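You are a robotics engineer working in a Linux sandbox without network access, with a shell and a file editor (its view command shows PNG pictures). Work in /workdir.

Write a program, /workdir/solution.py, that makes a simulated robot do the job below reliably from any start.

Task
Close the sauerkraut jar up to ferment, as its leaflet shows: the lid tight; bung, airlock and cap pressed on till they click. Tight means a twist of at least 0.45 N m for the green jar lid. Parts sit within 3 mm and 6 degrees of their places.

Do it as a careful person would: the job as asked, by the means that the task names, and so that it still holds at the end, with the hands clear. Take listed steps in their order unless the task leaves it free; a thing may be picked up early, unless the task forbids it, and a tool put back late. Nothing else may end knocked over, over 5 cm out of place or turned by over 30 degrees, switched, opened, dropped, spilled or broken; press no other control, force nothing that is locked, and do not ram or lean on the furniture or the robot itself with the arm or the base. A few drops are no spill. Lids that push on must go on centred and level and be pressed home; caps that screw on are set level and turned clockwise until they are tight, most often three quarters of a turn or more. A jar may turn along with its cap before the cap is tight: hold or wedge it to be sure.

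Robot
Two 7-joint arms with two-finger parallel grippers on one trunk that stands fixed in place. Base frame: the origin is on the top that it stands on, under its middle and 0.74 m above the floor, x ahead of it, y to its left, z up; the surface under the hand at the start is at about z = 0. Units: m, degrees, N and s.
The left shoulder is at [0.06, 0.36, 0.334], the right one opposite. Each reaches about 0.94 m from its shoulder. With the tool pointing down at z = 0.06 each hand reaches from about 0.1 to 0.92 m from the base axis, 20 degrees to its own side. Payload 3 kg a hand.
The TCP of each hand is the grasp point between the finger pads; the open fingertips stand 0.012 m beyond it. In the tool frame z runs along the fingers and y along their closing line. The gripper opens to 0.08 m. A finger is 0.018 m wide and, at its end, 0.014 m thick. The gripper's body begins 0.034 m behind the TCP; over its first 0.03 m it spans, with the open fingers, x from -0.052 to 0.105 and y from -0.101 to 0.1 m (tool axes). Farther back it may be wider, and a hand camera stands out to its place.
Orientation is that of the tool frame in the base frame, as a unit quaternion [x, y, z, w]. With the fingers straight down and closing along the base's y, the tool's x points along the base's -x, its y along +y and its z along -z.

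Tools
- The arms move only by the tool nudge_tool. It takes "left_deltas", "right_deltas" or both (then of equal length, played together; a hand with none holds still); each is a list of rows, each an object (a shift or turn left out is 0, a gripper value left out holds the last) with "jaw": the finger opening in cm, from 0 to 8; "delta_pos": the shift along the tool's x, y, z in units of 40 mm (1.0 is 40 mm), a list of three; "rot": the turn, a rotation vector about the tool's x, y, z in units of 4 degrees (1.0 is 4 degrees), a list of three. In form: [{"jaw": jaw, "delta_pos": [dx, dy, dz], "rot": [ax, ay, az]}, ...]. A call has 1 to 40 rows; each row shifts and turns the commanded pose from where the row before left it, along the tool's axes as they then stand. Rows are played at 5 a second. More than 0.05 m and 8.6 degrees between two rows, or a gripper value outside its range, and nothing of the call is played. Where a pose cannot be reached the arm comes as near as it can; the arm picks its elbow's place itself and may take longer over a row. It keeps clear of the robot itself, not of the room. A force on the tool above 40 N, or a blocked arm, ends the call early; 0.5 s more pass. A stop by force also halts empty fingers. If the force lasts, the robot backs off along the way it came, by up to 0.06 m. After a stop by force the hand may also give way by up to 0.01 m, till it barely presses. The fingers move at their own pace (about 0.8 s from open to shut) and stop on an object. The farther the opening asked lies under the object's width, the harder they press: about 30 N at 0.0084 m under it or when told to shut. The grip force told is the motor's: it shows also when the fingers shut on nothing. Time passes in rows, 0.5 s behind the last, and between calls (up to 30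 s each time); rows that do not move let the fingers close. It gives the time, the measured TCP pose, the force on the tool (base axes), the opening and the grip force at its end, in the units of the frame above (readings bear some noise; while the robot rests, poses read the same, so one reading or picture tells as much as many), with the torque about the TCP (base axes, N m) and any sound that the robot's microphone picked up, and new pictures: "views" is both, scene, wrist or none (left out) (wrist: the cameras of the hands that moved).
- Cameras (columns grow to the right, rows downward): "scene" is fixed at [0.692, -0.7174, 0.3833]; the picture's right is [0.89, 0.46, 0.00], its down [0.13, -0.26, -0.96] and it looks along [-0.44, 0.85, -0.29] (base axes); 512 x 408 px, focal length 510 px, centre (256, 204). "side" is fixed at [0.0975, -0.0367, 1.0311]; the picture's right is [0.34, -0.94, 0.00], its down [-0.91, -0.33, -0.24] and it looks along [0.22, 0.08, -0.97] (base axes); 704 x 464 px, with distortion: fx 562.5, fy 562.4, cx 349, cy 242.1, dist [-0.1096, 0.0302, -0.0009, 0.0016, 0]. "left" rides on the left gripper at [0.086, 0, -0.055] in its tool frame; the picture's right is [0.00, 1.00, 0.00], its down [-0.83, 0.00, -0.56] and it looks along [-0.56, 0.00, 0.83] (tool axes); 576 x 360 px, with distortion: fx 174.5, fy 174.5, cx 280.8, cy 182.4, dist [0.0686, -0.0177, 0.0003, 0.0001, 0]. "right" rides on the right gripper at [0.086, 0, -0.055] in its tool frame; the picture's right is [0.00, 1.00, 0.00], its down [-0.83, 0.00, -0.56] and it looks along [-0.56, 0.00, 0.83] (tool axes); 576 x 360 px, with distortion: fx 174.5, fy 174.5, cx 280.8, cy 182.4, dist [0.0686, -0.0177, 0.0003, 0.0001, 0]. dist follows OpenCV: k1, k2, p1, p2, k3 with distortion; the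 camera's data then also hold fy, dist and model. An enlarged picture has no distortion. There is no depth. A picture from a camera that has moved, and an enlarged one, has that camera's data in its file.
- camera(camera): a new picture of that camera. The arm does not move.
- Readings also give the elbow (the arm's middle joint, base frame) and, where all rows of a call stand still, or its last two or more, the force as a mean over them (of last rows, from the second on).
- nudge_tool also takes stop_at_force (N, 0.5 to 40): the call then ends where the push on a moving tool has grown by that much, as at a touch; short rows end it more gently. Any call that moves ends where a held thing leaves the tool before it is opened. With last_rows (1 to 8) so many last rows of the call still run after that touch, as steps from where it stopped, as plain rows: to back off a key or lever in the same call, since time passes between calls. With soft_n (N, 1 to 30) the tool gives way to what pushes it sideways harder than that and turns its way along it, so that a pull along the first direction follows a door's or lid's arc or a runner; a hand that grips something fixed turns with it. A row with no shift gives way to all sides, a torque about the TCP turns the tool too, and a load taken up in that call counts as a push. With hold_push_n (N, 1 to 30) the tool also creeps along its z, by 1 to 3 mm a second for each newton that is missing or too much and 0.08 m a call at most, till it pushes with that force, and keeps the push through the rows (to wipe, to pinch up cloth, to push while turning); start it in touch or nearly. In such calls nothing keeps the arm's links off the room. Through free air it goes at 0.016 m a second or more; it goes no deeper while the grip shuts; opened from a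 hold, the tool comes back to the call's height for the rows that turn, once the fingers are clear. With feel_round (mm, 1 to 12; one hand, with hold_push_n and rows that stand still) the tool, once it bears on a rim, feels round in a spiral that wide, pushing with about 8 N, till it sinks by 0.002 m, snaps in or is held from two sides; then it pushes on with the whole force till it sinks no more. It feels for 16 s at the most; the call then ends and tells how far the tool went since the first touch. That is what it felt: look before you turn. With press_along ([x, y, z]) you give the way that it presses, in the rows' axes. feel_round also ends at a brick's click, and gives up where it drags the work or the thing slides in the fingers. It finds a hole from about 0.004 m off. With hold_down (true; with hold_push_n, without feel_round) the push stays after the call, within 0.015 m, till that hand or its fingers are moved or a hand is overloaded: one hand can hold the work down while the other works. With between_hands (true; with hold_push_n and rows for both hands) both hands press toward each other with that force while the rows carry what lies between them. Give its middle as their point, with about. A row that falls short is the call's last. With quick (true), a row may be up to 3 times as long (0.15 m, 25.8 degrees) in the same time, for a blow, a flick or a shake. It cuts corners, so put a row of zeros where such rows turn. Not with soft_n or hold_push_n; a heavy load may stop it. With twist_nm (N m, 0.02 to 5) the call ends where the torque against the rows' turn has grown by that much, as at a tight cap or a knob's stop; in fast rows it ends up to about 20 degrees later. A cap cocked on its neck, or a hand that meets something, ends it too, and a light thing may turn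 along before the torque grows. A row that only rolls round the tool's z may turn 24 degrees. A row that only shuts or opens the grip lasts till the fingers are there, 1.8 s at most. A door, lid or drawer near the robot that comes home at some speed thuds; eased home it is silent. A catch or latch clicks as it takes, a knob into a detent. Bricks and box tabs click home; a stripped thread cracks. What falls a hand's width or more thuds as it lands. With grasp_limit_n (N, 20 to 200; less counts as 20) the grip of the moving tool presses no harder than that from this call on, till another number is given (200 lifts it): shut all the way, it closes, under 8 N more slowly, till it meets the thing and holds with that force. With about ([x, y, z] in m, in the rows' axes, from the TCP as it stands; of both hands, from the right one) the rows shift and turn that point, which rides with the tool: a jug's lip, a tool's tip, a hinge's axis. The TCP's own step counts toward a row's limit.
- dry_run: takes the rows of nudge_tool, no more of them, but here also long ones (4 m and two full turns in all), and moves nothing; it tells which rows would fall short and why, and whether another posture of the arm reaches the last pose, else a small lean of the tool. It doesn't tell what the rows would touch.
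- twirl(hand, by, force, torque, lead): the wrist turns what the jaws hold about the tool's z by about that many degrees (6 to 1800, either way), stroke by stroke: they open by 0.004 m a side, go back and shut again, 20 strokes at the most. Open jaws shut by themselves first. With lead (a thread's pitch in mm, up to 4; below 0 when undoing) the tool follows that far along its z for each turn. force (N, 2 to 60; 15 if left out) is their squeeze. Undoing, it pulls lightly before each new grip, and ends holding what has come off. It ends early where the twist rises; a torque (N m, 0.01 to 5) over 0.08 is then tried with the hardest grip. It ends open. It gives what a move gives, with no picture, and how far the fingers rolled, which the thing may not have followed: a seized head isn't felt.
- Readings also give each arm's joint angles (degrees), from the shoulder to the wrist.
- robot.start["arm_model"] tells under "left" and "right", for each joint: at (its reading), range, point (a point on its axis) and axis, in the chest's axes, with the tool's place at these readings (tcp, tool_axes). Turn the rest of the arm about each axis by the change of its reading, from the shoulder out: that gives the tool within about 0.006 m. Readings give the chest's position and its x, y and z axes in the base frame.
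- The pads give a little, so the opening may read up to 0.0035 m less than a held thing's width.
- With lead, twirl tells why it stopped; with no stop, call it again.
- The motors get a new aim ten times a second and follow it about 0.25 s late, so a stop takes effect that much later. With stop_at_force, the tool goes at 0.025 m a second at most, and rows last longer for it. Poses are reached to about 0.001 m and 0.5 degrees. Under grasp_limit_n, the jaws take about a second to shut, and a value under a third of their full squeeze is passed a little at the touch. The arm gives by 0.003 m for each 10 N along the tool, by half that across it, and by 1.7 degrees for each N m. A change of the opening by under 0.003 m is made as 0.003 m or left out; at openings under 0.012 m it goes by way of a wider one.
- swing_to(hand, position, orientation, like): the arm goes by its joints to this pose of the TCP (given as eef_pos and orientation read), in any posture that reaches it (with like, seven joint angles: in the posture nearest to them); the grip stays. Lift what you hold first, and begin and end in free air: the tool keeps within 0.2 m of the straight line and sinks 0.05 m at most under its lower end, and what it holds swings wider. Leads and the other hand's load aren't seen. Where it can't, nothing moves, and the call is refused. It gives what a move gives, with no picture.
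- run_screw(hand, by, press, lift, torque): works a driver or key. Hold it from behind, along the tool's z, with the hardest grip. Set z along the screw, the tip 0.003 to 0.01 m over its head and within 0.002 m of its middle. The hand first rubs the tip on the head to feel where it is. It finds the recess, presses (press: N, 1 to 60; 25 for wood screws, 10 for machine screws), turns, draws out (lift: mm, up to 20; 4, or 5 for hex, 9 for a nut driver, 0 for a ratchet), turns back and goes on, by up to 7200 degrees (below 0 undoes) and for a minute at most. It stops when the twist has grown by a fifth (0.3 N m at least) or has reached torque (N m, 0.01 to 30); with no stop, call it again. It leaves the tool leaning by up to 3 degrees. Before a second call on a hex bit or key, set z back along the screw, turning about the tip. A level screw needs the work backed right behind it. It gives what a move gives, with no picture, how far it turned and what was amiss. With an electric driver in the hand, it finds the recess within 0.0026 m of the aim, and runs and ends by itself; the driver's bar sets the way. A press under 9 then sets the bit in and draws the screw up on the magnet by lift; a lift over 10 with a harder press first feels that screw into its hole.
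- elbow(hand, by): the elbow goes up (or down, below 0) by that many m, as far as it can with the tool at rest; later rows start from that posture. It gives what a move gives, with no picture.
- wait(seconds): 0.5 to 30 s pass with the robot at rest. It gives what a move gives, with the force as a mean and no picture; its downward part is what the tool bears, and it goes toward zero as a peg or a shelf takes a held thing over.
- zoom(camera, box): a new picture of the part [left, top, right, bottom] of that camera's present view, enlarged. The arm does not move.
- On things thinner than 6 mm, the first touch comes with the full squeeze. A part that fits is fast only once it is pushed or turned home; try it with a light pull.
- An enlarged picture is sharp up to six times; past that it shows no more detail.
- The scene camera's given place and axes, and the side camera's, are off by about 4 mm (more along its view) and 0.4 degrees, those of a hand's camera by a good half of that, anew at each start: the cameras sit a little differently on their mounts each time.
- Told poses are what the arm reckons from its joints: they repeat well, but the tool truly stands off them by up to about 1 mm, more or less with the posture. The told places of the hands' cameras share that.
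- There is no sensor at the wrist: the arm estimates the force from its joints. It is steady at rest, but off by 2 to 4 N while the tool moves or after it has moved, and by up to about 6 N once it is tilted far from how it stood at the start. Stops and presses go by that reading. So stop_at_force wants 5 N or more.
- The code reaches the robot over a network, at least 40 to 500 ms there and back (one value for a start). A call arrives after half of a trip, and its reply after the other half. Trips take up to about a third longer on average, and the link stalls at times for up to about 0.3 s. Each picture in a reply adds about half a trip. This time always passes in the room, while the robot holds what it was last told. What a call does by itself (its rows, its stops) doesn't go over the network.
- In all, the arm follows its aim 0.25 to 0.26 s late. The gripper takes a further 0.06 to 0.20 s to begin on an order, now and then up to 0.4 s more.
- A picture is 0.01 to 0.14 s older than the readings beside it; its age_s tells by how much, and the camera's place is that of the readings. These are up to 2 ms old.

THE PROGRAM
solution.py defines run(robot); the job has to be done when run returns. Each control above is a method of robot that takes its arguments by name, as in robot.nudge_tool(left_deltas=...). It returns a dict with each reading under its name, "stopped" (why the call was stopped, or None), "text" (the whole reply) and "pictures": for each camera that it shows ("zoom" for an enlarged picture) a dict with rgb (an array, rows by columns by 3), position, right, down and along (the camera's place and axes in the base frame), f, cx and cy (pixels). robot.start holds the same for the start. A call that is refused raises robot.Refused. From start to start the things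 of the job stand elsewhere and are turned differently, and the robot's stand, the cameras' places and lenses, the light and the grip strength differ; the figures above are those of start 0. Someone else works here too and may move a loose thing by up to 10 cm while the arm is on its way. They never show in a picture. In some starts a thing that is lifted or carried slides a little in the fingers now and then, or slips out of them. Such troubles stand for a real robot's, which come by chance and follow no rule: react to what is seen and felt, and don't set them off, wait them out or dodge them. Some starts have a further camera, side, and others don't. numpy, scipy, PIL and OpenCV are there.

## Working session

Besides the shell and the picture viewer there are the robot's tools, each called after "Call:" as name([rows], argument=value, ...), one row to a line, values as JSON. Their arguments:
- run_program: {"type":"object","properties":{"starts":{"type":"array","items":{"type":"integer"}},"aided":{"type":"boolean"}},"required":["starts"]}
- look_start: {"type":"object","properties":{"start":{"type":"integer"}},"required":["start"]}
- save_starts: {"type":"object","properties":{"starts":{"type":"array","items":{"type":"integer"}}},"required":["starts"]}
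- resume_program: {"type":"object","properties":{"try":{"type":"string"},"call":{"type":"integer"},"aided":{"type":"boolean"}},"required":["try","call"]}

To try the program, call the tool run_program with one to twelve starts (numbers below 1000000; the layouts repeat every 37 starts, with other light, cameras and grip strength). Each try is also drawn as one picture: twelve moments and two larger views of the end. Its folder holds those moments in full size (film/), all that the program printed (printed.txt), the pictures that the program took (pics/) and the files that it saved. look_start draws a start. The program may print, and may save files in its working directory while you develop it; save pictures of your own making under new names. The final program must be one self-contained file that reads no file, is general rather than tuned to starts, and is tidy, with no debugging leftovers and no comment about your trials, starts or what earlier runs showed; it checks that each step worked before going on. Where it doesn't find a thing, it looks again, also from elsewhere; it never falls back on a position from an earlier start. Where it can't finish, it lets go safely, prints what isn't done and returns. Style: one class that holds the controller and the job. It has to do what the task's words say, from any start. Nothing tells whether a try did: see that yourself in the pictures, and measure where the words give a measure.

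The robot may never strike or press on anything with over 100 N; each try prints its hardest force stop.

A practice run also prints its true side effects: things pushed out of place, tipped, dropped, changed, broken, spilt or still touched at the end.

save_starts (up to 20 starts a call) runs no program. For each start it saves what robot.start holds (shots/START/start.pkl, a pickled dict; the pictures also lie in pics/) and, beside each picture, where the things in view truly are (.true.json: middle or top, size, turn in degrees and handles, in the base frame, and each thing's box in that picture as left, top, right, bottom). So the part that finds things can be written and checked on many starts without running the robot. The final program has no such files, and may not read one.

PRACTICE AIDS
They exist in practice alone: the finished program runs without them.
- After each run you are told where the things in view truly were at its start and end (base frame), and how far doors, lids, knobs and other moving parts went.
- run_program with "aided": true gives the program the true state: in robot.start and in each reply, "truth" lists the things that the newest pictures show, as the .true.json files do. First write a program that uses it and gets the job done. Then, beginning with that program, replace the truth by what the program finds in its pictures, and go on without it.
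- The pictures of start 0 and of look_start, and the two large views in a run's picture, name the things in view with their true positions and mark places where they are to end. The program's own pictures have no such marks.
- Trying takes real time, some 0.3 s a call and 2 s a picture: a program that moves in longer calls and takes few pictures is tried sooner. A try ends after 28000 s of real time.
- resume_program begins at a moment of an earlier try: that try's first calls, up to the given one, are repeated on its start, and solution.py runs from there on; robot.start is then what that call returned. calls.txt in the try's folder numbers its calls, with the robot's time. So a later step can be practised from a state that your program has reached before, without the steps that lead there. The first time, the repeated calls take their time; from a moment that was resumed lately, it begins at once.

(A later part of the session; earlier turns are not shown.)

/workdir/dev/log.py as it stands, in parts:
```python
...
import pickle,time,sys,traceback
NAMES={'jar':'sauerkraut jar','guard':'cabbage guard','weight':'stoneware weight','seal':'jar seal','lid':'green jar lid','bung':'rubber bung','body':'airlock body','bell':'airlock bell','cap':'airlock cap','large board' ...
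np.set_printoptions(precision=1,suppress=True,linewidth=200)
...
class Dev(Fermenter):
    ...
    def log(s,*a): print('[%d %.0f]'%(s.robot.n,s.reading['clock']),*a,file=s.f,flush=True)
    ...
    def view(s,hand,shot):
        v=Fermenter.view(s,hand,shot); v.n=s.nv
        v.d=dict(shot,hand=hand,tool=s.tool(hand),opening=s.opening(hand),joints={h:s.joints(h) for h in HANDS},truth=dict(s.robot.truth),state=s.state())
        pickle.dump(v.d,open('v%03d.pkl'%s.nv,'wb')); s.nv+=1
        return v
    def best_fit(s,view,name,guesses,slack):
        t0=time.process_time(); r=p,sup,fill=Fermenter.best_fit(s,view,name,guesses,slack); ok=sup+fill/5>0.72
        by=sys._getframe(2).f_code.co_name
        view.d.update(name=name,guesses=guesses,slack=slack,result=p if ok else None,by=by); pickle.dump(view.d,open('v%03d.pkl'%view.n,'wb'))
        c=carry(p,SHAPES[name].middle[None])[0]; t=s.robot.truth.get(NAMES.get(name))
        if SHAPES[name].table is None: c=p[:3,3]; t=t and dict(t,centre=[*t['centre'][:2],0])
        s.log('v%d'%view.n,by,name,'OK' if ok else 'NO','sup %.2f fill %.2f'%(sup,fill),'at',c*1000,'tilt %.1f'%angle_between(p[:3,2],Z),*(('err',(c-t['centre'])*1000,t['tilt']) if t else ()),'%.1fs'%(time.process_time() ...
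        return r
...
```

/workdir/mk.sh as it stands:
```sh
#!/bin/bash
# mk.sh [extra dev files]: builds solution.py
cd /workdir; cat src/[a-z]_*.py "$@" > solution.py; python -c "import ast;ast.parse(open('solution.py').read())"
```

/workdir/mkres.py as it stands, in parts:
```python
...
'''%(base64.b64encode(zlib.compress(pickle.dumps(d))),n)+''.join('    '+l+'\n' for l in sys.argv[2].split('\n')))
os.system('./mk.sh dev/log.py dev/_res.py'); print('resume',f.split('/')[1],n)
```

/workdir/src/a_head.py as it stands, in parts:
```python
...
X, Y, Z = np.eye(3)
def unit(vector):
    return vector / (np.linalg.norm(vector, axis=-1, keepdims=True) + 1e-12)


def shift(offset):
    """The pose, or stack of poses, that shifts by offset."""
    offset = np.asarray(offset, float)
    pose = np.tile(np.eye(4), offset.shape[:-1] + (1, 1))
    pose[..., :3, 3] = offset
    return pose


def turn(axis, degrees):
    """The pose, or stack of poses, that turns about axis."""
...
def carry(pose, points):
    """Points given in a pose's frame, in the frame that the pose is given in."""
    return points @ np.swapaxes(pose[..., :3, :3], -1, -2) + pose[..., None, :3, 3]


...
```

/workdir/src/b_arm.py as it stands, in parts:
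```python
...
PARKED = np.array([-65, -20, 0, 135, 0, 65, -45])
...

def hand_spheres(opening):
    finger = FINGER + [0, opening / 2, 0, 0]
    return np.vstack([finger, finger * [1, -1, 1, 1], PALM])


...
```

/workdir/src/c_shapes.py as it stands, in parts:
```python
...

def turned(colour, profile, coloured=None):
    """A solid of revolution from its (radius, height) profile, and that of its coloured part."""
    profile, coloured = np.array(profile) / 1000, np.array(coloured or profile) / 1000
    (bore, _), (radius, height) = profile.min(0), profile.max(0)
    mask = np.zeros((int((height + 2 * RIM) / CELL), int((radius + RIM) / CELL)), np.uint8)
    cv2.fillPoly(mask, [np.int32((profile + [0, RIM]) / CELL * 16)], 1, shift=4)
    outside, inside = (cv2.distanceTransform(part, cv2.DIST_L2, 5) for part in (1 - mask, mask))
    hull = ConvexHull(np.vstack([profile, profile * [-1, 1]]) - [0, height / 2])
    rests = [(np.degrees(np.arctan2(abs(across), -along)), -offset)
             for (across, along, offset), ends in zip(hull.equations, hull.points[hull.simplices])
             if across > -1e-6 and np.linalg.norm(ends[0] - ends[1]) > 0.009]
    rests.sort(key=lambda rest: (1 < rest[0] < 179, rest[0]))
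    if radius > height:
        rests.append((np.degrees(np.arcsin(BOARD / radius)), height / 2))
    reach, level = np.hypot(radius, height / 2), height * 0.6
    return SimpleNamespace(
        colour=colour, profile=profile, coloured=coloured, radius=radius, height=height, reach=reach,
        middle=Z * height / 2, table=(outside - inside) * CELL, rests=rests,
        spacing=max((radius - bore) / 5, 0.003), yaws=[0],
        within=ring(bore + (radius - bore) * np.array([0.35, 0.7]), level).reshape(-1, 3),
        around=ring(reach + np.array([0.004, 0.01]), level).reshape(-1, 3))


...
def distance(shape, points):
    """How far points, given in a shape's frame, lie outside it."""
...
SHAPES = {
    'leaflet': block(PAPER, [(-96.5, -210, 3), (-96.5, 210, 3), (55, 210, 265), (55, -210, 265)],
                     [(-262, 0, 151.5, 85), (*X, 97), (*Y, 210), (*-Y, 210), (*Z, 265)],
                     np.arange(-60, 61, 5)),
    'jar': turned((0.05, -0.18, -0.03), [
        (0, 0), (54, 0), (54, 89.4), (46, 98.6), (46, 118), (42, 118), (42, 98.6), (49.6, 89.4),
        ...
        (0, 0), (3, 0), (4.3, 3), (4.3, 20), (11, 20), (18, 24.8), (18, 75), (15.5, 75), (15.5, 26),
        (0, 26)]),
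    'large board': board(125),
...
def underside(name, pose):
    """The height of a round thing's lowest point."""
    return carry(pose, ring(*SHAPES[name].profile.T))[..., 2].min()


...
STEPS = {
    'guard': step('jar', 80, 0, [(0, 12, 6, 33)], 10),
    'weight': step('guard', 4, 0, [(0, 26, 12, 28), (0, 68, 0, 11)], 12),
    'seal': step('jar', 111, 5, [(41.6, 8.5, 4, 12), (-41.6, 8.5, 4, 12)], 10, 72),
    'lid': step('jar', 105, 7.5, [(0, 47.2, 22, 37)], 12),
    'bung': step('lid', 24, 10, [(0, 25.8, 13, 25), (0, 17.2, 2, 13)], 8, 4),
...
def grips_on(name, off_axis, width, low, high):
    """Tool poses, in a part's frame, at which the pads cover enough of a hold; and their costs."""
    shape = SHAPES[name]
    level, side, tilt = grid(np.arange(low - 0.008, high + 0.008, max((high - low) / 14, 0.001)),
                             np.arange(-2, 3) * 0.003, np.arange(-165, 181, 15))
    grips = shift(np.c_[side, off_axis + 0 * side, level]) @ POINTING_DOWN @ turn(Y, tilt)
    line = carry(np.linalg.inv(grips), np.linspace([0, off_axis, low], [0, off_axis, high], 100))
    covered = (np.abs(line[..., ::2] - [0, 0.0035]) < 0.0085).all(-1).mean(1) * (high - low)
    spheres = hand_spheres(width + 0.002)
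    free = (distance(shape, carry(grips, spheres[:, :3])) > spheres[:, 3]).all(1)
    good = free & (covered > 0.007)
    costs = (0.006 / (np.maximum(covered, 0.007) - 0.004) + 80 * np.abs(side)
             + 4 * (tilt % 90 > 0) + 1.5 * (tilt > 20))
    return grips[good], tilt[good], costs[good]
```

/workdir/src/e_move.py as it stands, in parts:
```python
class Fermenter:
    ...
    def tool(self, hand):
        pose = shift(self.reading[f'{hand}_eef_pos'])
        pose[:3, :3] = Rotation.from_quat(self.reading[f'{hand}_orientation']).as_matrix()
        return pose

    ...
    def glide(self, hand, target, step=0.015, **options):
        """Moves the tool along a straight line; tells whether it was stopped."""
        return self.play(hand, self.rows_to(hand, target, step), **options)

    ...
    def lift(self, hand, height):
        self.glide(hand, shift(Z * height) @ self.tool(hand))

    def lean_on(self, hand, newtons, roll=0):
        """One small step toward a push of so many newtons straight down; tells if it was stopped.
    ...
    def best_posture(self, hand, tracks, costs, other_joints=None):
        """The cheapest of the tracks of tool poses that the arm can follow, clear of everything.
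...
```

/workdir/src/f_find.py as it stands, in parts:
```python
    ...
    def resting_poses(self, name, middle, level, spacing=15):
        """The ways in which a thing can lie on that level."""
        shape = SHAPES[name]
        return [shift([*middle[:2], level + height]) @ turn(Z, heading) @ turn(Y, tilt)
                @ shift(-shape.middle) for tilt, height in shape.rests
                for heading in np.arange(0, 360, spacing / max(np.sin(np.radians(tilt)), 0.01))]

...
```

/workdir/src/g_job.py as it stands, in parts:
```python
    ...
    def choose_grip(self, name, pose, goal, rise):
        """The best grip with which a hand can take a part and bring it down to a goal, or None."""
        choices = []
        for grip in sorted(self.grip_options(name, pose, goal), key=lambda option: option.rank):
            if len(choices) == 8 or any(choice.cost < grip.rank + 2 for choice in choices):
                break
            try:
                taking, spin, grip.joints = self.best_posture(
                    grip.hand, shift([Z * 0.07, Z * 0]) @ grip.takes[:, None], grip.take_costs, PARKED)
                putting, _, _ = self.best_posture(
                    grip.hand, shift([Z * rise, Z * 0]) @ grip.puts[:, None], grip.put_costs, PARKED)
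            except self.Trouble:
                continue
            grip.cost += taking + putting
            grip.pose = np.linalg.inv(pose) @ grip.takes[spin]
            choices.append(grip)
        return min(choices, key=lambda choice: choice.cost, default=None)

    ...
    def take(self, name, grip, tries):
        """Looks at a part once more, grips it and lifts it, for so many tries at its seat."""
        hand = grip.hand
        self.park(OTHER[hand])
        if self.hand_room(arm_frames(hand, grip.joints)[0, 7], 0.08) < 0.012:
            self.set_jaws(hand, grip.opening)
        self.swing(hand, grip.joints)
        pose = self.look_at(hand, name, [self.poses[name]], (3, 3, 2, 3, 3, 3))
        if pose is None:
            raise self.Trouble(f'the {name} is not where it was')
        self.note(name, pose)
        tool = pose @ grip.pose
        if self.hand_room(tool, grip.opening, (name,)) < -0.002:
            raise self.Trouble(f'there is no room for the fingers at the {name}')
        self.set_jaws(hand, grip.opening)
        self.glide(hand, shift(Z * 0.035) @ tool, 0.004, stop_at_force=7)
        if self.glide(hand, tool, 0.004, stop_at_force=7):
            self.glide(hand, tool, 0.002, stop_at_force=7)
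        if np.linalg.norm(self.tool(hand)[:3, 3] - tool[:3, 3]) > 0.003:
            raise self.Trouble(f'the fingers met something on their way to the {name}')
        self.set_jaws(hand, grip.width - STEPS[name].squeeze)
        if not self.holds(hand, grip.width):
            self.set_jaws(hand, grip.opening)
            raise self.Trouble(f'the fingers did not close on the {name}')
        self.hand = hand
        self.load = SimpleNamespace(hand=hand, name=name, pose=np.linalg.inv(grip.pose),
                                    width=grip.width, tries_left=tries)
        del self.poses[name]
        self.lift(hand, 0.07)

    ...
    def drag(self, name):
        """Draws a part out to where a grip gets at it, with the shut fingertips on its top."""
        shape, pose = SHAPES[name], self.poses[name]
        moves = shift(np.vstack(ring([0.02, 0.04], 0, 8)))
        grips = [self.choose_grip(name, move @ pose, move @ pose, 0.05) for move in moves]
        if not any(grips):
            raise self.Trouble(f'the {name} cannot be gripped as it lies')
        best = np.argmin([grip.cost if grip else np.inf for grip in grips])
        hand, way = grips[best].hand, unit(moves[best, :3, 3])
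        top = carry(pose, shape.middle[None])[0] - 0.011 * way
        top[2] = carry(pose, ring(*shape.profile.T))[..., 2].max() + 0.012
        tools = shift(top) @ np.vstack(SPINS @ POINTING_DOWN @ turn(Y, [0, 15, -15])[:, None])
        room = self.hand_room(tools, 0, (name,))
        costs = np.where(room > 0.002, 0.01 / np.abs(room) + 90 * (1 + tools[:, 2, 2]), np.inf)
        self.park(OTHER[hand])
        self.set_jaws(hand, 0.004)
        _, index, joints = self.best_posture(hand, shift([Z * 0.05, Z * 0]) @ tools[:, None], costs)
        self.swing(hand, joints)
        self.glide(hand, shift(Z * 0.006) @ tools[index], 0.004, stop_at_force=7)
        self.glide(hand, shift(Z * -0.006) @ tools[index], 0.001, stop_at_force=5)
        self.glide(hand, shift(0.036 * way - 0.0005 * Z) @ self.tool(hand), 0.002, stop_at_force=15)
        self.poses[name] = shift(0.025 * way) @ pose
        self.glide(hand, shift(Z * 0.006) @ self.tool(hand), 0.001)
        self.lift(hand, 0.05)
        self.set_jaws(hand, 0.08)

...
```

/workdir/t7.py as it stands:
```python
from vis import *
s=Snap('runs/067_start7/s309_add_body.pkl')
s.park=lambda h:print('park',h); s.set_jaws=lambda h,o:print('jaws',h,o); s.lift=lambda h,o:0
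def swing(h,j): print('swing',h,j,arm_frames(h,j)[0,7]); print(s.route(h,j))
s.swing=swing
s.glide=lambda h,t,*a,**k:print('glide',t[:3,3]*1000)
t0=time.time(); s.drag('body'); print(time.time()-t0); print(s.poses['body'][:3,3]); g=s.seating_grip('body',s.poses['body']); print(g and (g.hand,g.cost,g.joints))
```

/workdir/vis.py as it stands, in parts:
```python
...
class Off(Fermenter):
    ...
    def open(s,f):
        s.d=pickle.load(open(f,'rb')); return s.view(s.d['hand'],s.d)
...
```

View /workdir/m.png

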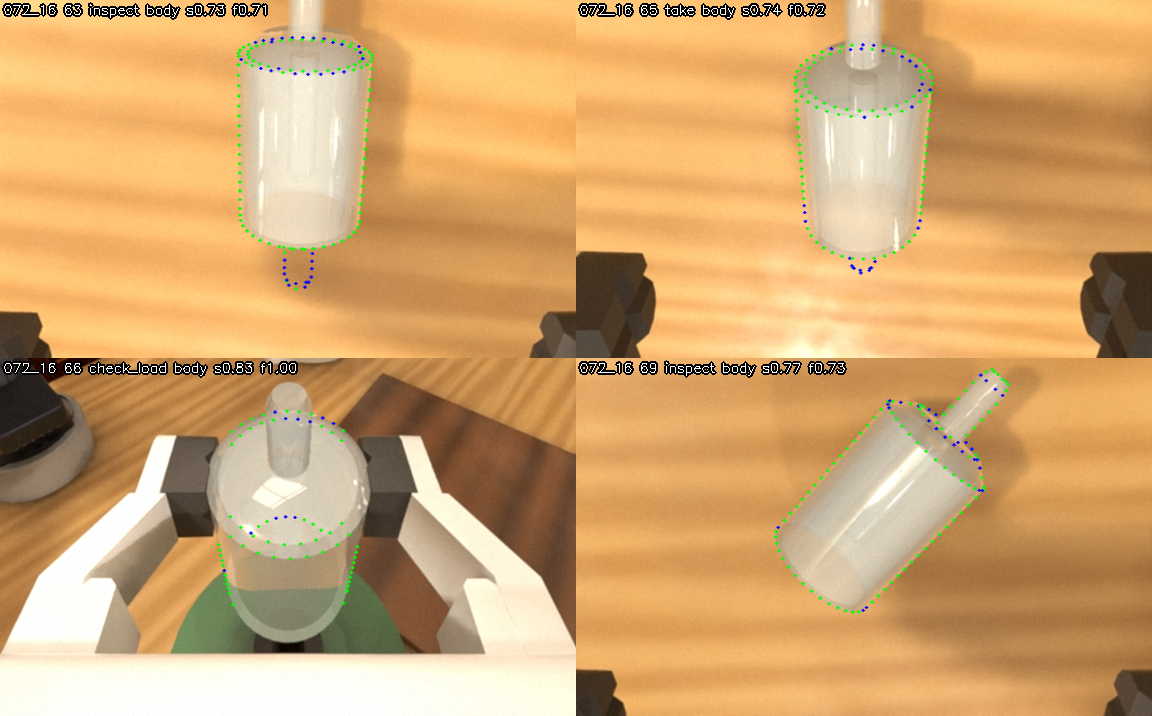

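```bash
cd /workdir; python - <<'E'
p='src/c_shapes.py'; s=open(p).read()
s=s.replace('''def turned(colour, profile, coloured=None):
    """A solid of revolution from its (radius, height) profile, and that of its coloured part."""''','''def turned(colour, profile, coloured=None, bulk=0.5):
    """A solid of revolution from its (radius, height) profile, and that of its coloured part.

    bulk tells at what share of its height it seems to have its middle."""''')
s=s.replace("profile * [-1, 1]]) - [0, height / 2])","profile * [-1, 1]]) - [0, height * bulk])")
s=s.replace("middle=Z * height / 2, table","middle=Z * height * bulk, table")
s=s.replace("        (0, 26)]),","        (0, 26)], bulk=0.65),")
s=s.replace("""    free = (distance(shape, carry(grips, spheres[:, :3])) > spheres[:, 3]).all(1)
""","""    free = (distance(shape, carry(shift(Z * -0.001) @ grips, spheres[:, :3])) > spheres[:, 3]).all(1)
""")
open(p,'w').write(s)
p='dev/log.py'; s=open(p).read()
s=s.replace("c=carry(p,SHAPES[name].middle[None])[0]; t=","c=carry(p,SHAPES[name].middle[None]*(0.5/0.65 if name=='body' else 1))[0]; t=")
open(p,'w').write(s)
E
cat > t9.py <<'E'
from vis import *
from multiprocessing import Pool
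def job(f):
    d=pickle.load(open(f,'rb'))
    if d.get('name')!='body' or d.get('by')!='inspect' or d.get('result') is None or 'state' not in d: return
    t=d['truth'].get('airlock body'); p=d['result']
    if not t: return
    o=Off(); o.__dict__.update(d['state']); v=o.open(f); out=[]
    flip=shift(Z*0.1)@turn(Y,180)
    for g in (p,p@flip):
        mid=carry(g,SHAPES['body'].middle[None])[0]
        b=o.best_fit(v,'body',[g]+o.resting_poses('body',mid,underside('body',g)),d['slack'])
        out.append('%.1f/%.2f'%(1000*np.linalg.norm(carry(b[0],Z[None]*0.0375)[0]-t['centre']),b[1]))
    return f,out
import re
fs=[]
for lf in sorted(glob.glob('runs/0[5-7]*/log.txt')):
    n=[int(m) for m in re.findall(r'v(\d+) inspect body OK',open(lf).read())][:2]
    fs+=[lf.replace('log.txt','v%03d.pkl'%k) for k in n]
print(len(fs))
with Pool(6) as P:
    for r in P.map(job,fs):
        if r: print(r[0][5:],*r[1],end=' | ')
E
nproc; python t9.py
cat > t10.py <<'E'
from vis import *
for name in STEPS:
    for hold in STEPS[name].holds:
        g,t,c=grips_on(name,*hold)
        print(name,hold[1],' '.join('%d:%.1f/%.1f'%(k,g[t==k][c[t==k].argmin(),2,3]*1000,c[t==k].min()) for k in np.unique(t) if abs(k)<=90))
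E
echo; python t10.py; sed -i 's/shift(Z \* -0.001) @ grips/shift(Z * -0.000) @ grips/' src/c_shapes.py; echo; python t10.py; sed -i 's/shift(Z \* -0.000) @ grips/shift(Z * -0.001) @ grips/' src/c_shapes.py
```

```text
2
35
052_start1/v061.pkl 1.3/0.87 1.3/0.87 | 052_start11/v065.pkl 1.6/0.76 1.6/0.76 | 052_start2/v066.pkl 0.7/0.79 0.7/0.79 | 052_start2/v067.pkl 1.2/0.82 1.2/0.82 | 056_start11/v064.pkl 1.1/0.75 1.2/0.76 | 056_start11/v066.pkl 1.0/0.77 1.2/0.75 | 056_start13/v095.pkl 0.3/0.85 0.3/0.85 | 056_start21/v063.pkl 0.7/0.73 0.7/0.73 | 063_start1/v067.pkl 1.7/0.72 1.7/0.72 | 063_start31/v057.pkl 1.2/0.94 1.2/0.92 | 063_start5/v064.pkl 0.9/0.76 1.1/0.76 | 063_start5/v066.pkl 3.3/0.70 2.7/0.69 | 063_start8/v066.pkl 1.3/0.74 1.2/0.75 | 067_start0/v059.pkl 1.8/0.91 1.5/0.91 | 067_start1/v067.pkl 1.2/0.79 1.2/0.80 | 067_start6/v066.pkl 1.2/0.79 1.2/0.79 | 067_start7/v068.pkl 1.3/0.79 1.4/0.79 | 067_start7/v069.pkl 1.4/0.79 1.4/0.79 | 067_start8/v063.pkl 1.3/0.77 1.3/0.76 | 067_start9/v059.pkl 1.4/0.71 1.4/0.71 | 072_start10/v062.pkl 0.8/0.76 0.8/0.74 | 072_start12/v057.pkl 0.3/0.80 0.3/0.80 | 072_start14/v057.pkl 1.2/0.74 1.2/0.74 | 072_start15/v059.pkl 1.3/0.76 1.5/0.76 | 072_start16/v063.pkl 0.9/0.81 0.9/0.81 | 072_start16/v069.pkl 0.9/0.77 0.9/0.77 | 072_start17/v059.pkl 0.9/0.81 0.9/0.81 | 072_start18/v058.pkl 0.8/0.79 0.8/0.79 | 072_start19/v056.pkl 1.6/0.91 1.6/0.91 | 072_start20/v057.pkl 1.2/0.90 1.3/0.90 | 072_start22/v060.pkl 1.0/0.72 0.8/0.71 | 072_start22/v062.pkl 1.7/0.69 1.6/0.71 | 072_start23/v068.pkl 1.0/0.75 1.0/0.75 | 072_start7/v064.pkl 1.0/0.80 1.0/0.79 | 072_start7/v065.pkl 1.3/0.80 1.3/0.80 | 
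guard 0.012 -90:21.1/0.5 -75:17.3/4.5 -60:19.2/4.4 -45:19.2/4.4 -30:21.1/4.4 -15:19.2/4.4 0:25.0/0.5 15:19.2/4.4 30:21.1/5.9 45:19.2/5.9 60:19.2/5.9 75:17.3/6.0 90:21.1/2.0
weight 0.026 -90:22.3/0.6 -75:23.4/4.6 -60:25.7/4.8 -45:26.9/4.7 -30:26.9/4.6 -15:25.7/4.6 0:24.6/0.5 15:25.7/4.6 30:26.9/6.1 45:26.9/6.2 60:25.7/6.2 75:23.4/6.1 90:22.3/2.1
weight 0.068 -90:3.0/1.1 -75:10.0/5.0 -60:4.0/4.9 -45:4.0/4.9 -30:6.0/4.9 -15:6.0/4.9 0:6.0/0.9 15:6.0/4.9 30:6.0/6.4 45:4.0/6.4 60:4.0/6.4 75:10.0/6.5 90:3.0/2.6
seal 0.0085 -60:14.0/5.6 -45:17.0/5.7 -30:15.0/5.7 -15:7.0/5.5 0:8.0/1.5 15:7.0/5.5 30:15.0/7.2 45:17.0/7.2 60:14.0/7.1
seal 0.0085 -60:14.0/5.6 -45:17.0/5.7 -30:15.0/5.7 -15:7.0/5.5 0:8.0/1.5 15:7.0/5.5 30:15.0/7.2 45:17.0/7.2 60:14.0/7.1
lid 0.047200000000000006 -75:34.4/4.8 -60:36.5/4.9 -45:37.6/4.8 -30:37.6/4.7 -15:36.5/4.7 0:35.4/0.6 15:36.5/4.7 30:37.6/6.2 45:37.6/6.3 60:36.5/6.6
bung 0.0258 -90:17.0/0.7 -75:17.0/4.8 -60:16.0/4.8 -45:18.0/4.8 -30:20.0/4.8 -15:20.0/4.8 0:21.0/0.7 15:20.0/4.8 30:20.0/6.2 45:18.0/6.2 60:16.0/6.2 75:17.0/6.2 90:17.0/2.2
bung 0.0172 -90:5.0/0.9 -75:4.0/4.9 -60:4.0/4.9 -45:4.0/5.1 -30:5.0/5.2 -15:6.0/5.4 15:6.0/5.4 30:5.0/6.7 45:4.0/6.6 60:4.0/6.4 75:4.0/6.4 90:5.0/2.4
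body 0.036 -90:35.5/0.5 -75:39.0/4.4 -60:35.5/4.4 -45:63.5/4.4 -30:49.5/4.4 -15:53.0/4.4 0:46.0/0.5 15:53.0/4.4 30:49.5/5.9 45:63.5/5.9 60:35.5/5.9 75:39.0/5.9 90:35.5/2.0
bell 0.021 -90:14.5/0.5 -75:9.5/4.4 -60:24.5/4.4 -45:12.0/4.4 -30:14.5/4.4 -15:14.5/4.4 0:12.0/0.5 15:14.5/4.4 30:14.5/5.9 45:12.0/5.9 60:24.5/5.9 75:9.5/5.9 90:14.5/2.0
cap 0.042 -90:5.0/0.7 -75:5.0/4.7 -60:4.0/4.7 -45:6.0/4.7 -30:8.0/4.7 -15:8.0/4.7 0:8.0/0.7 15:8.0/4.7 30:8.0/6.2 45:6.0/6.2 60:4.0/6.2 75:5.0/6.2 90:5.0/2.2

guard 0.012 -90:21.1/0.5 -75:15.4/4.5 -60:17.3/4.4 -45:19.2/4.4 -30:21.1/4.4 -15:19.2/4.4 0:25.0/0.5 15:19.2/4.4 30:21.1/5.9 45:19.2/5.9 60:17.3/5.9 75:15.4/6.0 90:21.1/2.0
weight 0.026 -90:21.1/0.5 -75:22.3/4.6 -60:24.6/4.7 -45:25.7/4.6 -30:25.7/4.5 -15:24.6/4.5 0:23.4/0.5 15:24.6/4.5 30:25.7/6.0 45:25.7/6.1 60:24.6/6.2 75:22.3/6.1 90:21.1/2.0
weight 0.068 -90:3.0/1.1 -75:9.0/4.9 -60:3.0/4.9 -45:4.0/4.9 -30:6.0/4.9 -15:6.0/4.9 0:6.0/0.9 15:6.0/4.9 30:6.0/6.4 45:4.0/6.4 60:3.0/6.4 75:9.0/6.4 90:3.0/2.6
seal 0.0085 -60:13.0/5.5 -45:16.0/5.5 -30:14.0/5.7 -15:7.0/5.5 0:8.0/1.5 15:7.0/5.5 30:14.0/7.2 45:16.0/7.0 60:13.0/7.0
seal 0.0085 -60:13.0/5.5 -45:16.0/5.5 -30:14.0/5.7 -15:7.0/5.5 0:8.0/1.5 15:7.0/5.5 30:14.0/7.2 45:16.0/7.0 60:13.0/7.0
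lid 0.047200000000000006 -75:33.3/4.7 -60:35.4/4.8 -45:36.5/4.7 -30:36.5/4.6 -15:35.4/4.6 0:34.4/0.6 15:35.4/4.6 30:36.5/6.1 45:36.5/6.2 60:36.5/6.5
bung 0.0258 -90:17.0/0.7 -75:17.0/4.8 -60:16.0/4.8 -45:18.0/4.8 -30:20.0/4.8 -15:20.0/4.8 0:21.0/0.7 15:20.0/4.8 30:20.0/6.2 45:18.0/6.2 60:16.0/6.2 75:17.0/6.2 90:17.0/2.2
bung 0.0172 -90:4.0/0.9 -75:3.0/5.0 -60:3.0/4.9 -45:3.0/5.2 -30:4.0/5.3 -15:5.0/5.5 15:5.0/5.5 30:4.0/6.8 45:3.0/6.7 60:3.0/6.4 75:3.0/6.5 90:4.0/2.4
body 0.036 -90:35.5/0.5 -75:39.0/4.4 -60:35.5/4.4 -45:63.5/4.4 -30:49.5/4.4 -15:53.0/4.4 0:46.0/0.5 15:53.0/4.4 30:49.5/5.9 45:63.5/5.9 60:35.5/5.9 75:39.0/5.9 90:35.5/2.0
bell 0.021 -90:14.5/0.5 -75:9.5/4.4 -60:24.5/4.4 -45:12.0/4.4 -30:14.5/4.4 -15:14.5/4.4 0:12.0/0.5 15:14.5/4.4 30:14.5/5.9 45:12.0/5.9 60:24.5/5.9 75:9.5/5.9 90:14.5/2.0
cap 0.042 -90:5.0/0.7 -75:5.0/4.7 -60:4.0/4.7 -45:6.0/4.7 -30:8.0/4.7 -15:8.0/4.7 0:8.0/0.7 15:8.0/4.7 30:8.0/6.2 45:6.0/6.2 60:4.0/6.2 75:5.0/6.2 90:5.0/2.2
```

```bash
cd /workdir; python - <<'E'
p='src/b_arm.py'; s=open(p).read()
s=s.replace('''def hand_spheres(opening):''','''def way_out(tools):
    """The way nearest to straight up in which open fingers slide off what lies between them."""
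    across = tools[..., :3, 1]
    return unit(Z - across * across[..., 2:] * (np.abs(across[..., 2:]) < 0.8))


def hand_spheres(opening):''')
open(p,'w').write(s)
p='src/e_move.py'; s=open(p).read()
s=s.replace("self.glide(hand, shift(Z * height) @ self.tool(hand))\n\n    def lean_on","self.glide(hand, shift(way_out(self.tool(hand)) * height) @ self.tool(hand))\n\n    def lean_on")
open(p,'w').write(s)
p='src/g_job.py'; s=open(p).read()
s=s.replace("""            try:
                taking, spin, grip.joints = self.best_posture(
                    grip.hand, shift([Z * 0.07, Z * 0]) @ grip.takes[:, None], grip.take_costs, PARKED)
""","""            tracks = np.stack([shift(0.07 * way_out(grip.takes)) @ grip.takes, grip.takes], 1)
            try:
                taking, spin, grip.joints = self.best_posture(grip.hand, tracks, grip.take_costs, PARKED)
""")
s=s.replace("self.glide(hand, shift(Z * 0.035) @ tool, 0.004","self.glide(hand, shift(0.035 * way_out(tool)) @ tool, 0.004")
s=s.replace("0.036 * way - 0.0005 * Z","0.036 * way - 0.0015 * Z")
open(p,'w').write(s)
E
./mk.sh dev/log.py; python t7.py | tail -3
```

```text
3.6316702365875244
[ 0.47 -0.13  0.02]
None
```

Call:
run_program(starts=[24,25,26,27,28,29,30,32,33,34,35,36], aided=true)

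```text
start 24: the program ran to its end; ended at 706 s after 391 calls; force stops 0; side effects: none; picture: runs/073_start24/film.png
truly, at the start (base frame, m): sauerkraut jar middle [0.33, 0.116, 0.059], turned -6.0 degrees; cabbage guard middle [0.258, 0.435, 0.027], turned 9.0 degrees; stoneware weight middle [0.229, 0.28, 0.021], turned -77.0 degrees; jar seal middle [0.443, 0.454, 0.015], turned 6.0 degrees; airlock bell middle [0.426, -0.078, 0.027], turned -107.0 degrees; green jar lid middle [0.382, 0.283, 0.028], turned -109.0 degrees; rubber bung middle [0.384, -0.184, 0.013], turned -158.0 degrees; airlock body middle [0.367, 0.003, 0.025], turned 85.0 degrees; airlock cap middle [0.297, -0.165, 0.016], turned 99.0 degrees; fermenting jar leaflet middle [0.638, 0.007, 0.133], turned -90.0 degrees; jar parts board middle [0.362, 0.35, 0.005], turned -85.0 degrees; airlock board middle [0.355, -0.09, 0.017], turned -90.0 degrees
truly, at the end (base frame, m): sauerkraut jar middle [0.329, 0.116, 0.059], turned -14.0 degrees; cabbage guard middle [0.328, 0.116, 0.097], turned 1.0 degrees; stoneware weight middle [0.328, 0.117, 0.098], turned -132.0 degrees; jar seal middle [0.33, 0.117, 0.117], turned -57.0 degrees; airlock bell middle [0.329, 0.117, 0.182], turned -91.0 degrees; green jar lid middle [0.329, 0.116, 0.123], turned 9.0 degrees; rubber bung middle [0.329, 0.116, 0.141], turned -100.0 degrees; airlock body middle [0.328, 0.116, 0.172], turned 176.0 degrees; airlock cap middle [0.328, 0.116, 0.207], turned -72.0 degrees
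[]

start 25: the program ran to its end; ended at 497 s after 368 calls; force stops 0; side effects: none; picture: runs/073_start25/film.png
truly, at the start (base frame, m): sauerkraut jar middle [0.371, 0.105, 0.059], turned -80.0 degrees; cabbage guard middle [0.272, 0.432, 0.027], turned -94.0 degrees; stoneware weight middle [0.251, 0.308, 0.024], turned 135.0 degrees; jar seal middle [0.428, 0.412, 0.015], turned -114.0 degrees; airlock bell middle [0.344, 0.004, 0.027], turned 74.0 degrees; green jar lid middle [0.397, 0.262, 0.028], turned -163.0 degrees; rubber bung middle [0.445, -0.05, 0.013], turned -25.0 degrees; airlock body middle [0.466, -0.164, 0.018], turned -14.0 degrees; airlock cap middle [0.314, -0.093, 0.016], turned -61.0 degrees; jar parts board middle [0.355, 0.327, 0.005], turned -97.0 degrees; fermenting jar leaflet middle [0.624, 0.086, 0.133], turned -91.0 degrees; airlock board middle [0.338, -0.072, 0.017], turned -97.0 degrees
truly, at the end (base frame, m): sauerkraut jar middle [0.371, 0.105, 0.059], turned -83.0 degrees; cabbage guard middle [0.371, 0.105, 0.097], turned -126.0 degrees; stoneware weight middle [0.371, 0.105, 0.098], turned 71.0 degrees; jar seal middle [0.371, 0.106, 0.117], turned -174.0 degrees; airlock bell middle [0.371, 0.105, 0.182], turned 62.0 degrees; green jar lid middle [0.371, 0.105, 0.123], turned -8.0 degrees; rubber bung middle [0.371, 0.105, 0.141], turned -16.0 degrees; airlock body middle [0.371, 0.105, 0.172], turned 126.0 degrees; airlock cap middle [0.371, 0.105, 0.207], turned -26.0 degrees
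[]

start 26: the program ran to its end; ended at 637 s after 427 calls; force stops 0; side effects: none; picture: runs/073_start26/film.png
truly, at the start (base frame, m): sauerkraut jar middle [0.406, -0.017, 0.059], turned -177.0 degrees; cabbage guard middle [0.261, 0.362, 0.027], turned -168.0 degrees; stoneware weight middle [0.284, 0.217, 0.024], turned -18.0 degrees; jar seal middle [0.442, 0.337, 0.015], turned -24.0 degrees; airlock bell middle [0.416, -0.138, 0.027], turned 177.0 degrees; green jar lid middle [0.434, 0.194, 0.028], turned -93.0 degrees; rubber bung middle [0.346, -0.169, 0.022], turned 153.0 degrees; airlock body middle [0.433, -0.267, 0.027], turned 80.0 degrees; airlock cap middle [0.339, -0.261, 0.016], turned -110.0 degrees; fermenting jar leaflet middle [0.639, -0.037, 0.133], turned -90.0 degrees; airlock board middle [0.371, -0.189, 0.017], turned -97.0 degrees; jar parts board middle [0.378, 0.257, 0.005], turned -93.0 degrees
truly, at the end (base frame, m): sauerkraut jar middle [0.407, -0.02, 0.059], turned 160.0 degrees; cabbage guard middle [0.406, -0.021, 0.097], turned 159.0 degrees; stoneware weight middle [0.406, -0.02, 0.098], turned 168.0 degrees; jar seal middle [0.407, -0.02, 0.117], turned -97.0 degrees; airlock bell middle [0.406, -0.02, 0.182], turned -152.0 degrees; green jar lid middle [0.407, -0.02, 0.123], turned 21.0 degrees; rubber bung middle [0.407, -0.02, 0.141], turned 149.0 degrees; airlock body middle [0.407, -0.02, 0.172], turned 134.0 degrees; airlock cap middle [0.407, -0.02, 0.207], turned 71.0 degrees
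['the bung is not where it was']

start 27: the program ran to its end; ended at 515 s after 385 calls; force stops 0; side effects: none; picture: runs/073_start27/film.png
truly, at the start (base frame, m): sauerkraut jar middle [0.302, 0.001, 0.059], turned 166.0 degrees; cabbage guard middle [0.411, 0.411, 0.018], turned 116.0 degrees; stoneware weight middle [0.295, 0.221, 0.024], turned -23.0 degrees; jar seal middle [0.43, 0.29, 0.015], turned -90.0 degrees; airlock bell middle [0.262, -0.267, 0.018], turned -177.0 degrees; green jar lid middle [0.43, 0.165, 0.028], turned -90.0 degrees; rubber bung middle [0.375, -0.151, 0.022], turned 45.0 degrees; airlock body middle [0.456, -0.127, 0.021], turned -23.0 degrees; airlock cap middle [0.282, -0.193, 0.016], turned 21.0 degrees; fermenting jar leaflet middle [0.628, -0.005, 0.133], turned -92.0 degrees; jar parts board middle [0.37, 0.225, 0.005], turned -90.0 degrees; airlock board middle [0.355, -0.19, 0.017], turned -90.0 degrees
truly, at the end (base frame, m): sauerkraut jar middle [0.302, 0.001, 0.059], turned 165.0 degrees; cabbage guard middle [0.302, 0.0, 0.097], turned 49.0 degrees; stoneware weight middle [0.303, 0.0, 0.098], turned 141.0 degrees; jar seal middle [0.302, 0.002, 0.117], turned -160.0 degrees; airlock bell middle [0.301, 0.002, 0.182], turned 140.0 degrees; green jar lid middle [0.302, 0.001, 0.123], turned 96.0 degrees; rubber bung middle [0.302, 0.001, 0.141], turned 86.0 degrees; airlock body middle [0.302, 0.001, 0.172], turned -39.0 degrees; airlock cap middle [0.302, 0.001, 0.207], turned 167.0 degrees
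['the fingers did not close on the guard']

start 28: the program ran to its end; ended at 740 s after 467 calls; force stops 2, the hardest at 190 N; side effects: none; picture: runs/073_start28/film.png
truly, at the start (base frame, m): sauerkraut jar middle [0.274, -0.04, 0.059], turned -107.0 degrees; cabbage guard middle [0.227, 0.305, 0.027], turned 159.0 degrees; stoneware weight middle [0.148, 0.152, 0.024], turned -10.0 degrees; jar seal middle [0.366, 0.311, 0.014], turned -8.0 degrees; airlock bell middle [0.346, -0.238, 0.018], turned 86.0 degrees; green jar lid middle [0.274, 0.158, 0.028], turned 20.0 degrees; rubber bung middle [0.347, -0.329, 0.013], turned 99.0 degrees; airlock body middle [0.316, -0.118, 0.018], turned 79.0 degrees; airlock cap middle [0.162, -0.16, 0.014], turned 157.0 degrees; fermenting jar leaflet middle [0.527, -0.042, 0.133], turned -90.0 degrees; airlock board middle [0.233, -0.235, 0.017], turned -99.0 degrees
truly, at the end (base frame, m): sauerkraut jar middle [0.272, -0.04, 0.059], turned -115.0 degrees; cabbage guard middle [0.272, -0.04, 0.097], turned 175.0 degrees; stoneware weight middle [0.273, -0.039, 0.098], turned -33.0 degrees; jar seal middle [0.272, -0.04, 0.117], turned -64.0 degrees; airlock bell middle [0.272, -0.039, 0.182], turned -98.0 degrees; green jar lid middle [0.272, -0.04, 0.123], turned -6.0 degrees; rubber bung middle [0.272, -0.04, 0.141], turned 8.0 degrees; airlock body middle [0.272, -0.04, 0.172], turned 150.0 degrees; airlock cap middle [0.272, -0.04, 0.207], turned -172.0 degrees
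['stopped (right hand): the force on the tool passed its limit', 'stopped (right hand): the force on the tool passed its limit', 'the right arm has no free way']

start 29: the program ran to its end; ended at 567 s after 379 calls; force stops 0; side effects: none; picture: runs/073_start29/film.png
truly, at the start (base frame, m): sauerkraut jar middle [0.349, 0.097, 0.059], turned -14.0 degrees; cabbage guard middle [0.292, 0.472, 0.023], turned 81.0 degrees; stoneware weight middle [0.252, 0.349, 0.024], turned -16.0 degrees; jar seal middle [0.487, 0.458, 0.011], turned -8.0 degrees; airlock bell middle [0.271, 0.015, 0.01], turned 21.0 degrees; green jar lid middle [0.425, 0.314, 0.028], turned 160.0 degrees; rubber bung middle [0.298, -0.079, 0.022], turned 150.0 degrees; airlock body middle [0.416, -0.168, 0.026], turned -51.0 degrees; airlock cap middle [0.275, -0.158, 0.013], turned 52.0 degrees; fermenting jar leaflet middle [0.63, 0.172, 0.133], turned -93.0 degrees; jar parts board middle [0.37, 0.325, 0.005], turned -90.0 degrees; airlock board middle [0.355, -0.09, 0.017], turned -90.0 degrees
truly, at the end (base frame, m): sauerkraut jar middle [0.35, 0.096, 0.059], turned -17.0 degrees; cabbage guard middle [0.349, 0.096, 0.097], turned 147.0 degrees; stoneware weight middle [0.349, 0.096, 0.098], turned -82.0 degrees; jar seal middle [0.35, 0.095, 0.117], turned -124.0 degrees; airlock bell middle [0.351, 0.096, 0.182], turned 86.0 degrees; green jar lid middle [0.35, 0.096, 0.123], turned -79.0 degrees; rubber bung middle [0.35, 0.096, 0.141], turned 173.0 degrees; airlock body middle [0.35, 0.096, 0.172], turned -46.0 degrees; airlock cap middle [0.35, 0.096, 0.207], turned 10.0 degrees
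[]

start 30: the program ran to its end; ended at 578 s after 388 calls; force stops 0; side effects: none; picture: runs/073_start30/film.png
truly, at the start (base frame, m): sauerkraut jar middle [0.333, 0.046, 0.059], turned -77.0 degrees; cabbage guard middle [0.24, 0.314, 0.025], turned -92.0 degrees; stoneware weight middle [0.312, 0.212, 0.024], turned -88.0 degrees; jar seal middle [0.499, 0.4, 0.011], turned -63.0 degrees; airlock bell middle [0.383, -0.03, 0.01], turned 4.0 degrees; green jar lid middle [0.437, 0.217, 0.028], turned -88.0 degrees; rubber bung middle [0.319, -0.14, 0.022], turned 52.0 degrees; airlock body middle [0.385, -0.342, 0.018], turned 86.0 degrees; airlock cap middle [0.283, -0.225, 0.012], turned -40.0 degrees; fermenting jar leaflet middle [0.633, 0.053, 0.133], turned -88.0 degrees; jar parts board middle [0.375, 0.276, 0.005], turned -88.0 degrees
truly, at the end (base frame, m): sauerkraut jar middle [0.333, 0.046, 0.059], turned -79.0 degrees; cabbage guard middle [0.333, 0.046, 0.097], turned -61.0 degrees; stoneware weight middle [0.333, 0.045, 0.098], turned 110.0 degrees; jar seal middle [0.333, 0.045, 0.117], turned 177.0 degrees; airlock bell middle [0.332, 0.046, 0.182], turned 142.0 degrees; green jar lid middle [0.333, 0.046, 0.123], turned 63.0 degrees; rubber bung middle [0.333, 0.046, 0.141], turned 83.0 degrees; airlock body middle [0.333, 0.046, 0.172], turned -39.0 degrees; airlock cap middle [0.333, 0.046, 0.207], turned -109.0 degrees
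[]

start 32: the program ran to its end; ended at 624 s after 402 calls; force stops 0; side effects: none; picture: runs/073_start32/film.png
truly, at the start (base frame, m): sauerkraut jar middle [0.322, 0.072, 0.059], turned -179.0 degrees; cabbage guard middle [0.255, 0.323, 0.027], turned -121.0 degrees; stoneware weight middle [0.27, 0.221, 0.024], turned -90.0 degrees; jar seal middle [0.409, 0.388, 0.015], turned 151.0 degrees; airlock bell middle [0.317, -0.078, 0.027], turned 8.0 degrees; green jar lid middle [0.395, 0.222, 0.028], turned -90.0 degrees; rubber bung middle [0.429, -0.144, 0.013], turned 23.0 degrees; airlock body middle [0.287, -0.203, 0.027], turned 15.0 degrees; airlock cap middle [0.224, -0.207, 0.016], turned -77.0 degrees; fermenting jar leaflet middle [0.583, 0.005, 0.133], turned -89.0 degrees; airlock board middle [0.294, -0.15, 0.017], turned -98.0 degrees; jar parts board middle [0.335, 0.283, 0.005], turned -90.0 degrees
truly, at the end (base frame, m): sauerkraut jar middle [0.322, 0.071, 0.059], turned 178.0 degrees; cabbage guard middle [0.323, 0.07, 0.097], turned -108.0 degrees; stoneware weight middle [0.322, 0.07, 0.098], turned 104.0 degrees; jar seal middle [0.323, 0.07, 0.117], turned 105.0 degrees; airlock bell middle [0.321, 0.07, 0.182], turned 38.0 degrees; green jar lid middle [0.322, 0.071, 0.123], turned 59.0 degrees; rubber bung middle [0.322, 0.071, 0.142], turned 68.0 degrees; airlock body middle [0.322, 0.071, 0.172], turned -42.0 degrees; airlock cap middle [0.322, 0.071, 0.207], turned -115.0 degrees
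[]

start 33: the program ran to its end; ended at 645 s after 422 calls; force stops 0; side effects: none; picture: runs/073_start33/film.png
truly, at the start (base frame, m): sauerkraut jar middle [0.261, 0.049, 0.059], turned 64.0 degrees; cabbage guard middle [0.231, 0.396, 0.027], turned -13.0 degrees; stoneware weight middle [0.216, 0.295, 0.024], turned -93.0 degrees; jar seal middle [0.412, 0.413, 0.015], turned 156.0 degrees; airlock bell middle [0.215, -0.138, 0.018], turned -110.0 degrees; green jar lid middle [0.394, 0.253, 0.028], turned -90.0 degrees; rubber bung middle [0.316, -0.143, 0.022], turned 173.0 degrees; airlock body middle [0.397, -0.215, 0.026], turned -31.0 degrees; airlock cap middle [0.376, -0.066, 0.012], turned -69.0 degrees; fermenting jar leaflet middle [0.584, 0.102, 0.133], turned -90.0 degrees; jar parts board middle [0.334, 0.313, 0.005], turned -90.0 degrees; airlock board middle [0.314, -0.163, 0.017], turned -84.0 degrees
truly, at the end (base frame, m): sauerkraut jar middle [0.261, 0.049, 0.059], turned 63.0 degrees; cabbage guard middle [0.261, 0.048, 0.097], turned -70.0 degrees; stoneware weight middle [0.261, 0.048, 0.098], turned -78.0 degrees; jar seal middle [0.261, 0.049, 0.117], turned 48.0 degrees; airlock bell middle [0.261, 0.049, 0.182], turned 21.0 degrees; green jar lid middle [0.261, 0.049, 0.123], turned 33.0 degrees; rubber bung middle [0.261, 0.049, 0.141], turned 11.0 degrees; airlock body middle [0.261, 0.049, 0.172], turned -5.0 degrees; airlock cap middle [0.261, 0.049, 0.207], turned -44.0 degrees
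['the fingers did not close on the bung', 'the bung has slipped out of the fingers', 'the fingers did not close on the bung', 'the bung has slipped out of the fingers']

start 34: the program ran to its end; ended at 542 s after 370 calls; force stops 0; side effects: none; picture: runs/073_start34/film.png
truly, at the start (base frame, m): sauerkraut jar middle [0.34, 0.157, 0.059], turned 24.0 degrees; cabbage guard middle [0.191, 0.465, 0.025], turned 104.0 degrees; stoneware weight middle [0.223, 0.332, 0.024], turned -126.0 degrees; jar seal middle [0.404, 0.527, 0.011], turned -178.0 degrees; airlock bell middle [0.288, -0.05, 0.027], turned -16.0 degrees; green jar lid middle [0.363, 0.343, 0.028], turned -10.0 degrees; rubber bung middle [0.334, 0.026, 0.022], turned 49.0 degrees; airlock body middle [0.358, -0.052, 0.026], turned 18.0 degrees; airlock cap middle [0.317, -0.13, 0.013], turned -6.0 degrees; fermenting jar leaflet middle [0.576, 0.107, 0.133], turned -90.0 degrees; jar parts board middle [0.318, 0.377, 0.005], turned -94.0 degrees; airlock board middle [0.278, -0.032, 0.017], turned -105.0 degrees
truly, at the end (base frame, m): sauerkraut jar middle [0.341, 0.158, 0.059], turned 23.0 degrees; cabbage guard middle [0.34, 0.159, 0.097], turned 33.0 degrees; stoneware weight middle [0.34, 0.158, 0.098], turned -146.0 degrees; jar seal middle [0.341, 0.158, 0.117], turned 112.0 degrees; airlock bell middle [0.34, 0.158, 0.182], turned -1.0 degrees; green jar lid middle [0.341, 0.158, 0.123], turned 165.0 degrees; rubber bung middle [0.341, 0.158, 0.141], turned 113.0 degrees; airlock body middle [0.341, 0.158, 0.172], turned -70.0 degrees; airlock cap middle [0.341, 0.158, 0.207], turned -2.0 degrees
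[]

start 35: the program ran to its end; ended at 501 s after 347 calls; force stops 0; side effects: none; picture: runs/073_start35/film.png
truly, at the start (base frame, m): sauerkraut jar middle [0.39, -0.03, 0.059], turned -88.0 degrees; cabbage guard middle [0.274, 0.363, 0.027], turned 16.0 degrees; stoneware weight middle [0.238, 0.203, 0.024], turned 122.0 degrees; jar seal middle [0.469, 0.322, 0.013], turned 138.0 degrees; airlock bell middle [0.378, -0.256, 0.027], turned -96.0 degrees; green jar lid middle [0.397, 0.171, 0.028], turned -95.0 degrees; rubber bung middle [0.268, -0.126, 0.013], turned -20.0 degrees; airlock body middle [0.341, -0.181, 0.027], turned 174.0 degrees; airlock cap middle [0.283, -0.233, 0.012], turned -175.0 degrees; fermenting jar leaflet middle [0.631, -0.012, 0.133], turned -89.0 degrees; jar parts board middle [0.343, 0.236, 0.005], turned -95.0 degrees; airlock board middle [0.381, -0.205, 0.017], turned -102.0 degrees
truly, at the end (base frame, m): sauerkraut jar middle [0.39, -0.032, 0.059], turned -91.0 degrees; cabbage guard middle [0.39, -0.032, 0.097], turned 36.0 degrees; stoneware weight middle [0.389, -0.032, 0.098], turned 175.0 degrees; jar seal middle [0.39, -0.032, 0.117], turned 112.0 degrees; airlock bell middle [0.389, -0.032, 0.182], turned -51.0 degrees; green jar lid middle [0.39, -0.032, 0.123], turned 62.0 degrees; rubber bung middle [0.39, -0.032, 0.141], turned -55.0 degrees; airlock body middle [0.39, -0.032, 0.172], turned -81.0 degrees; airlock cap middle [0.39, -0.032, 0.207], turned 150.0 degrees
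[]

start 36: the program ran to its end; ended at 545 s after 396 calls; force stops 1, the hardest at 45 N; side effects: none; picture: runs/073_start36/film.png
truly, at the start (base frame, m): sauerkraut jar middle [0.421, 0.048, 0.059], turned -3.0 degrees; cabbage guard middle [0.253, 0.397, 0.027], turned -84.0 degrees; stoneware weight middle [0.228, 0.249, 0.021], turned 94.0 degrees; jar seal middle [0.514, 0.388, 0.011], turned -36.0 degrees; airlock bell middle [0.352, -0.157, 0.027], turned 151.0 degrees; green jar lid middle [0.349, 0.23, 0.028], turned 96.0 degrees; rubber bung middle [0.287, -0.046, 0.013], turned 59.0 degrees; airlock body middle [0.559, -0.228, 0.018], turned -9.0 degrees; airlock cap middle [0.291, -0.22, 0.016], turned -164.0 degrees; fermenting jar leaflet middle [0.618, 0.066, 0.133], turned -87.0 degrees; airlock board middle [0.352, -0.168, 0.017], turned -86.0 degrees; jar parts board middle [0.366, 0.286, 0.005], turned -92.0 degrees
truly, at the end (base frame, m): sauerkraut jar middle [0.421, 0.046, 0.059], turned -6.0 degrees; cabbage guard middle [0.421, 0.045, 0.097], turned -67.0 degrees; stoneware weight middle [0.421, 0.045, 0.098], turned 10.0 degrees; jar seal middle [0.421, 0.045, 0.117], turned -87.0 degrees; airlock bell middle [0.421, 0.046, 0.182], turned -177.0 degrees; green jar lid middle [0.421, 0.046, 0.123], turned -84.0 degrees; rubber bung middle [0.421, 0.046, 0.141], turned 75.0 degrees; airlock body middle [0.421, 0.046, 0.172], turned 123.0 degrees; airlock cap middle [0.421, 0.046, 0.207], turned -44.0 degrees
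['the lid has slipped out of the fingers']
```

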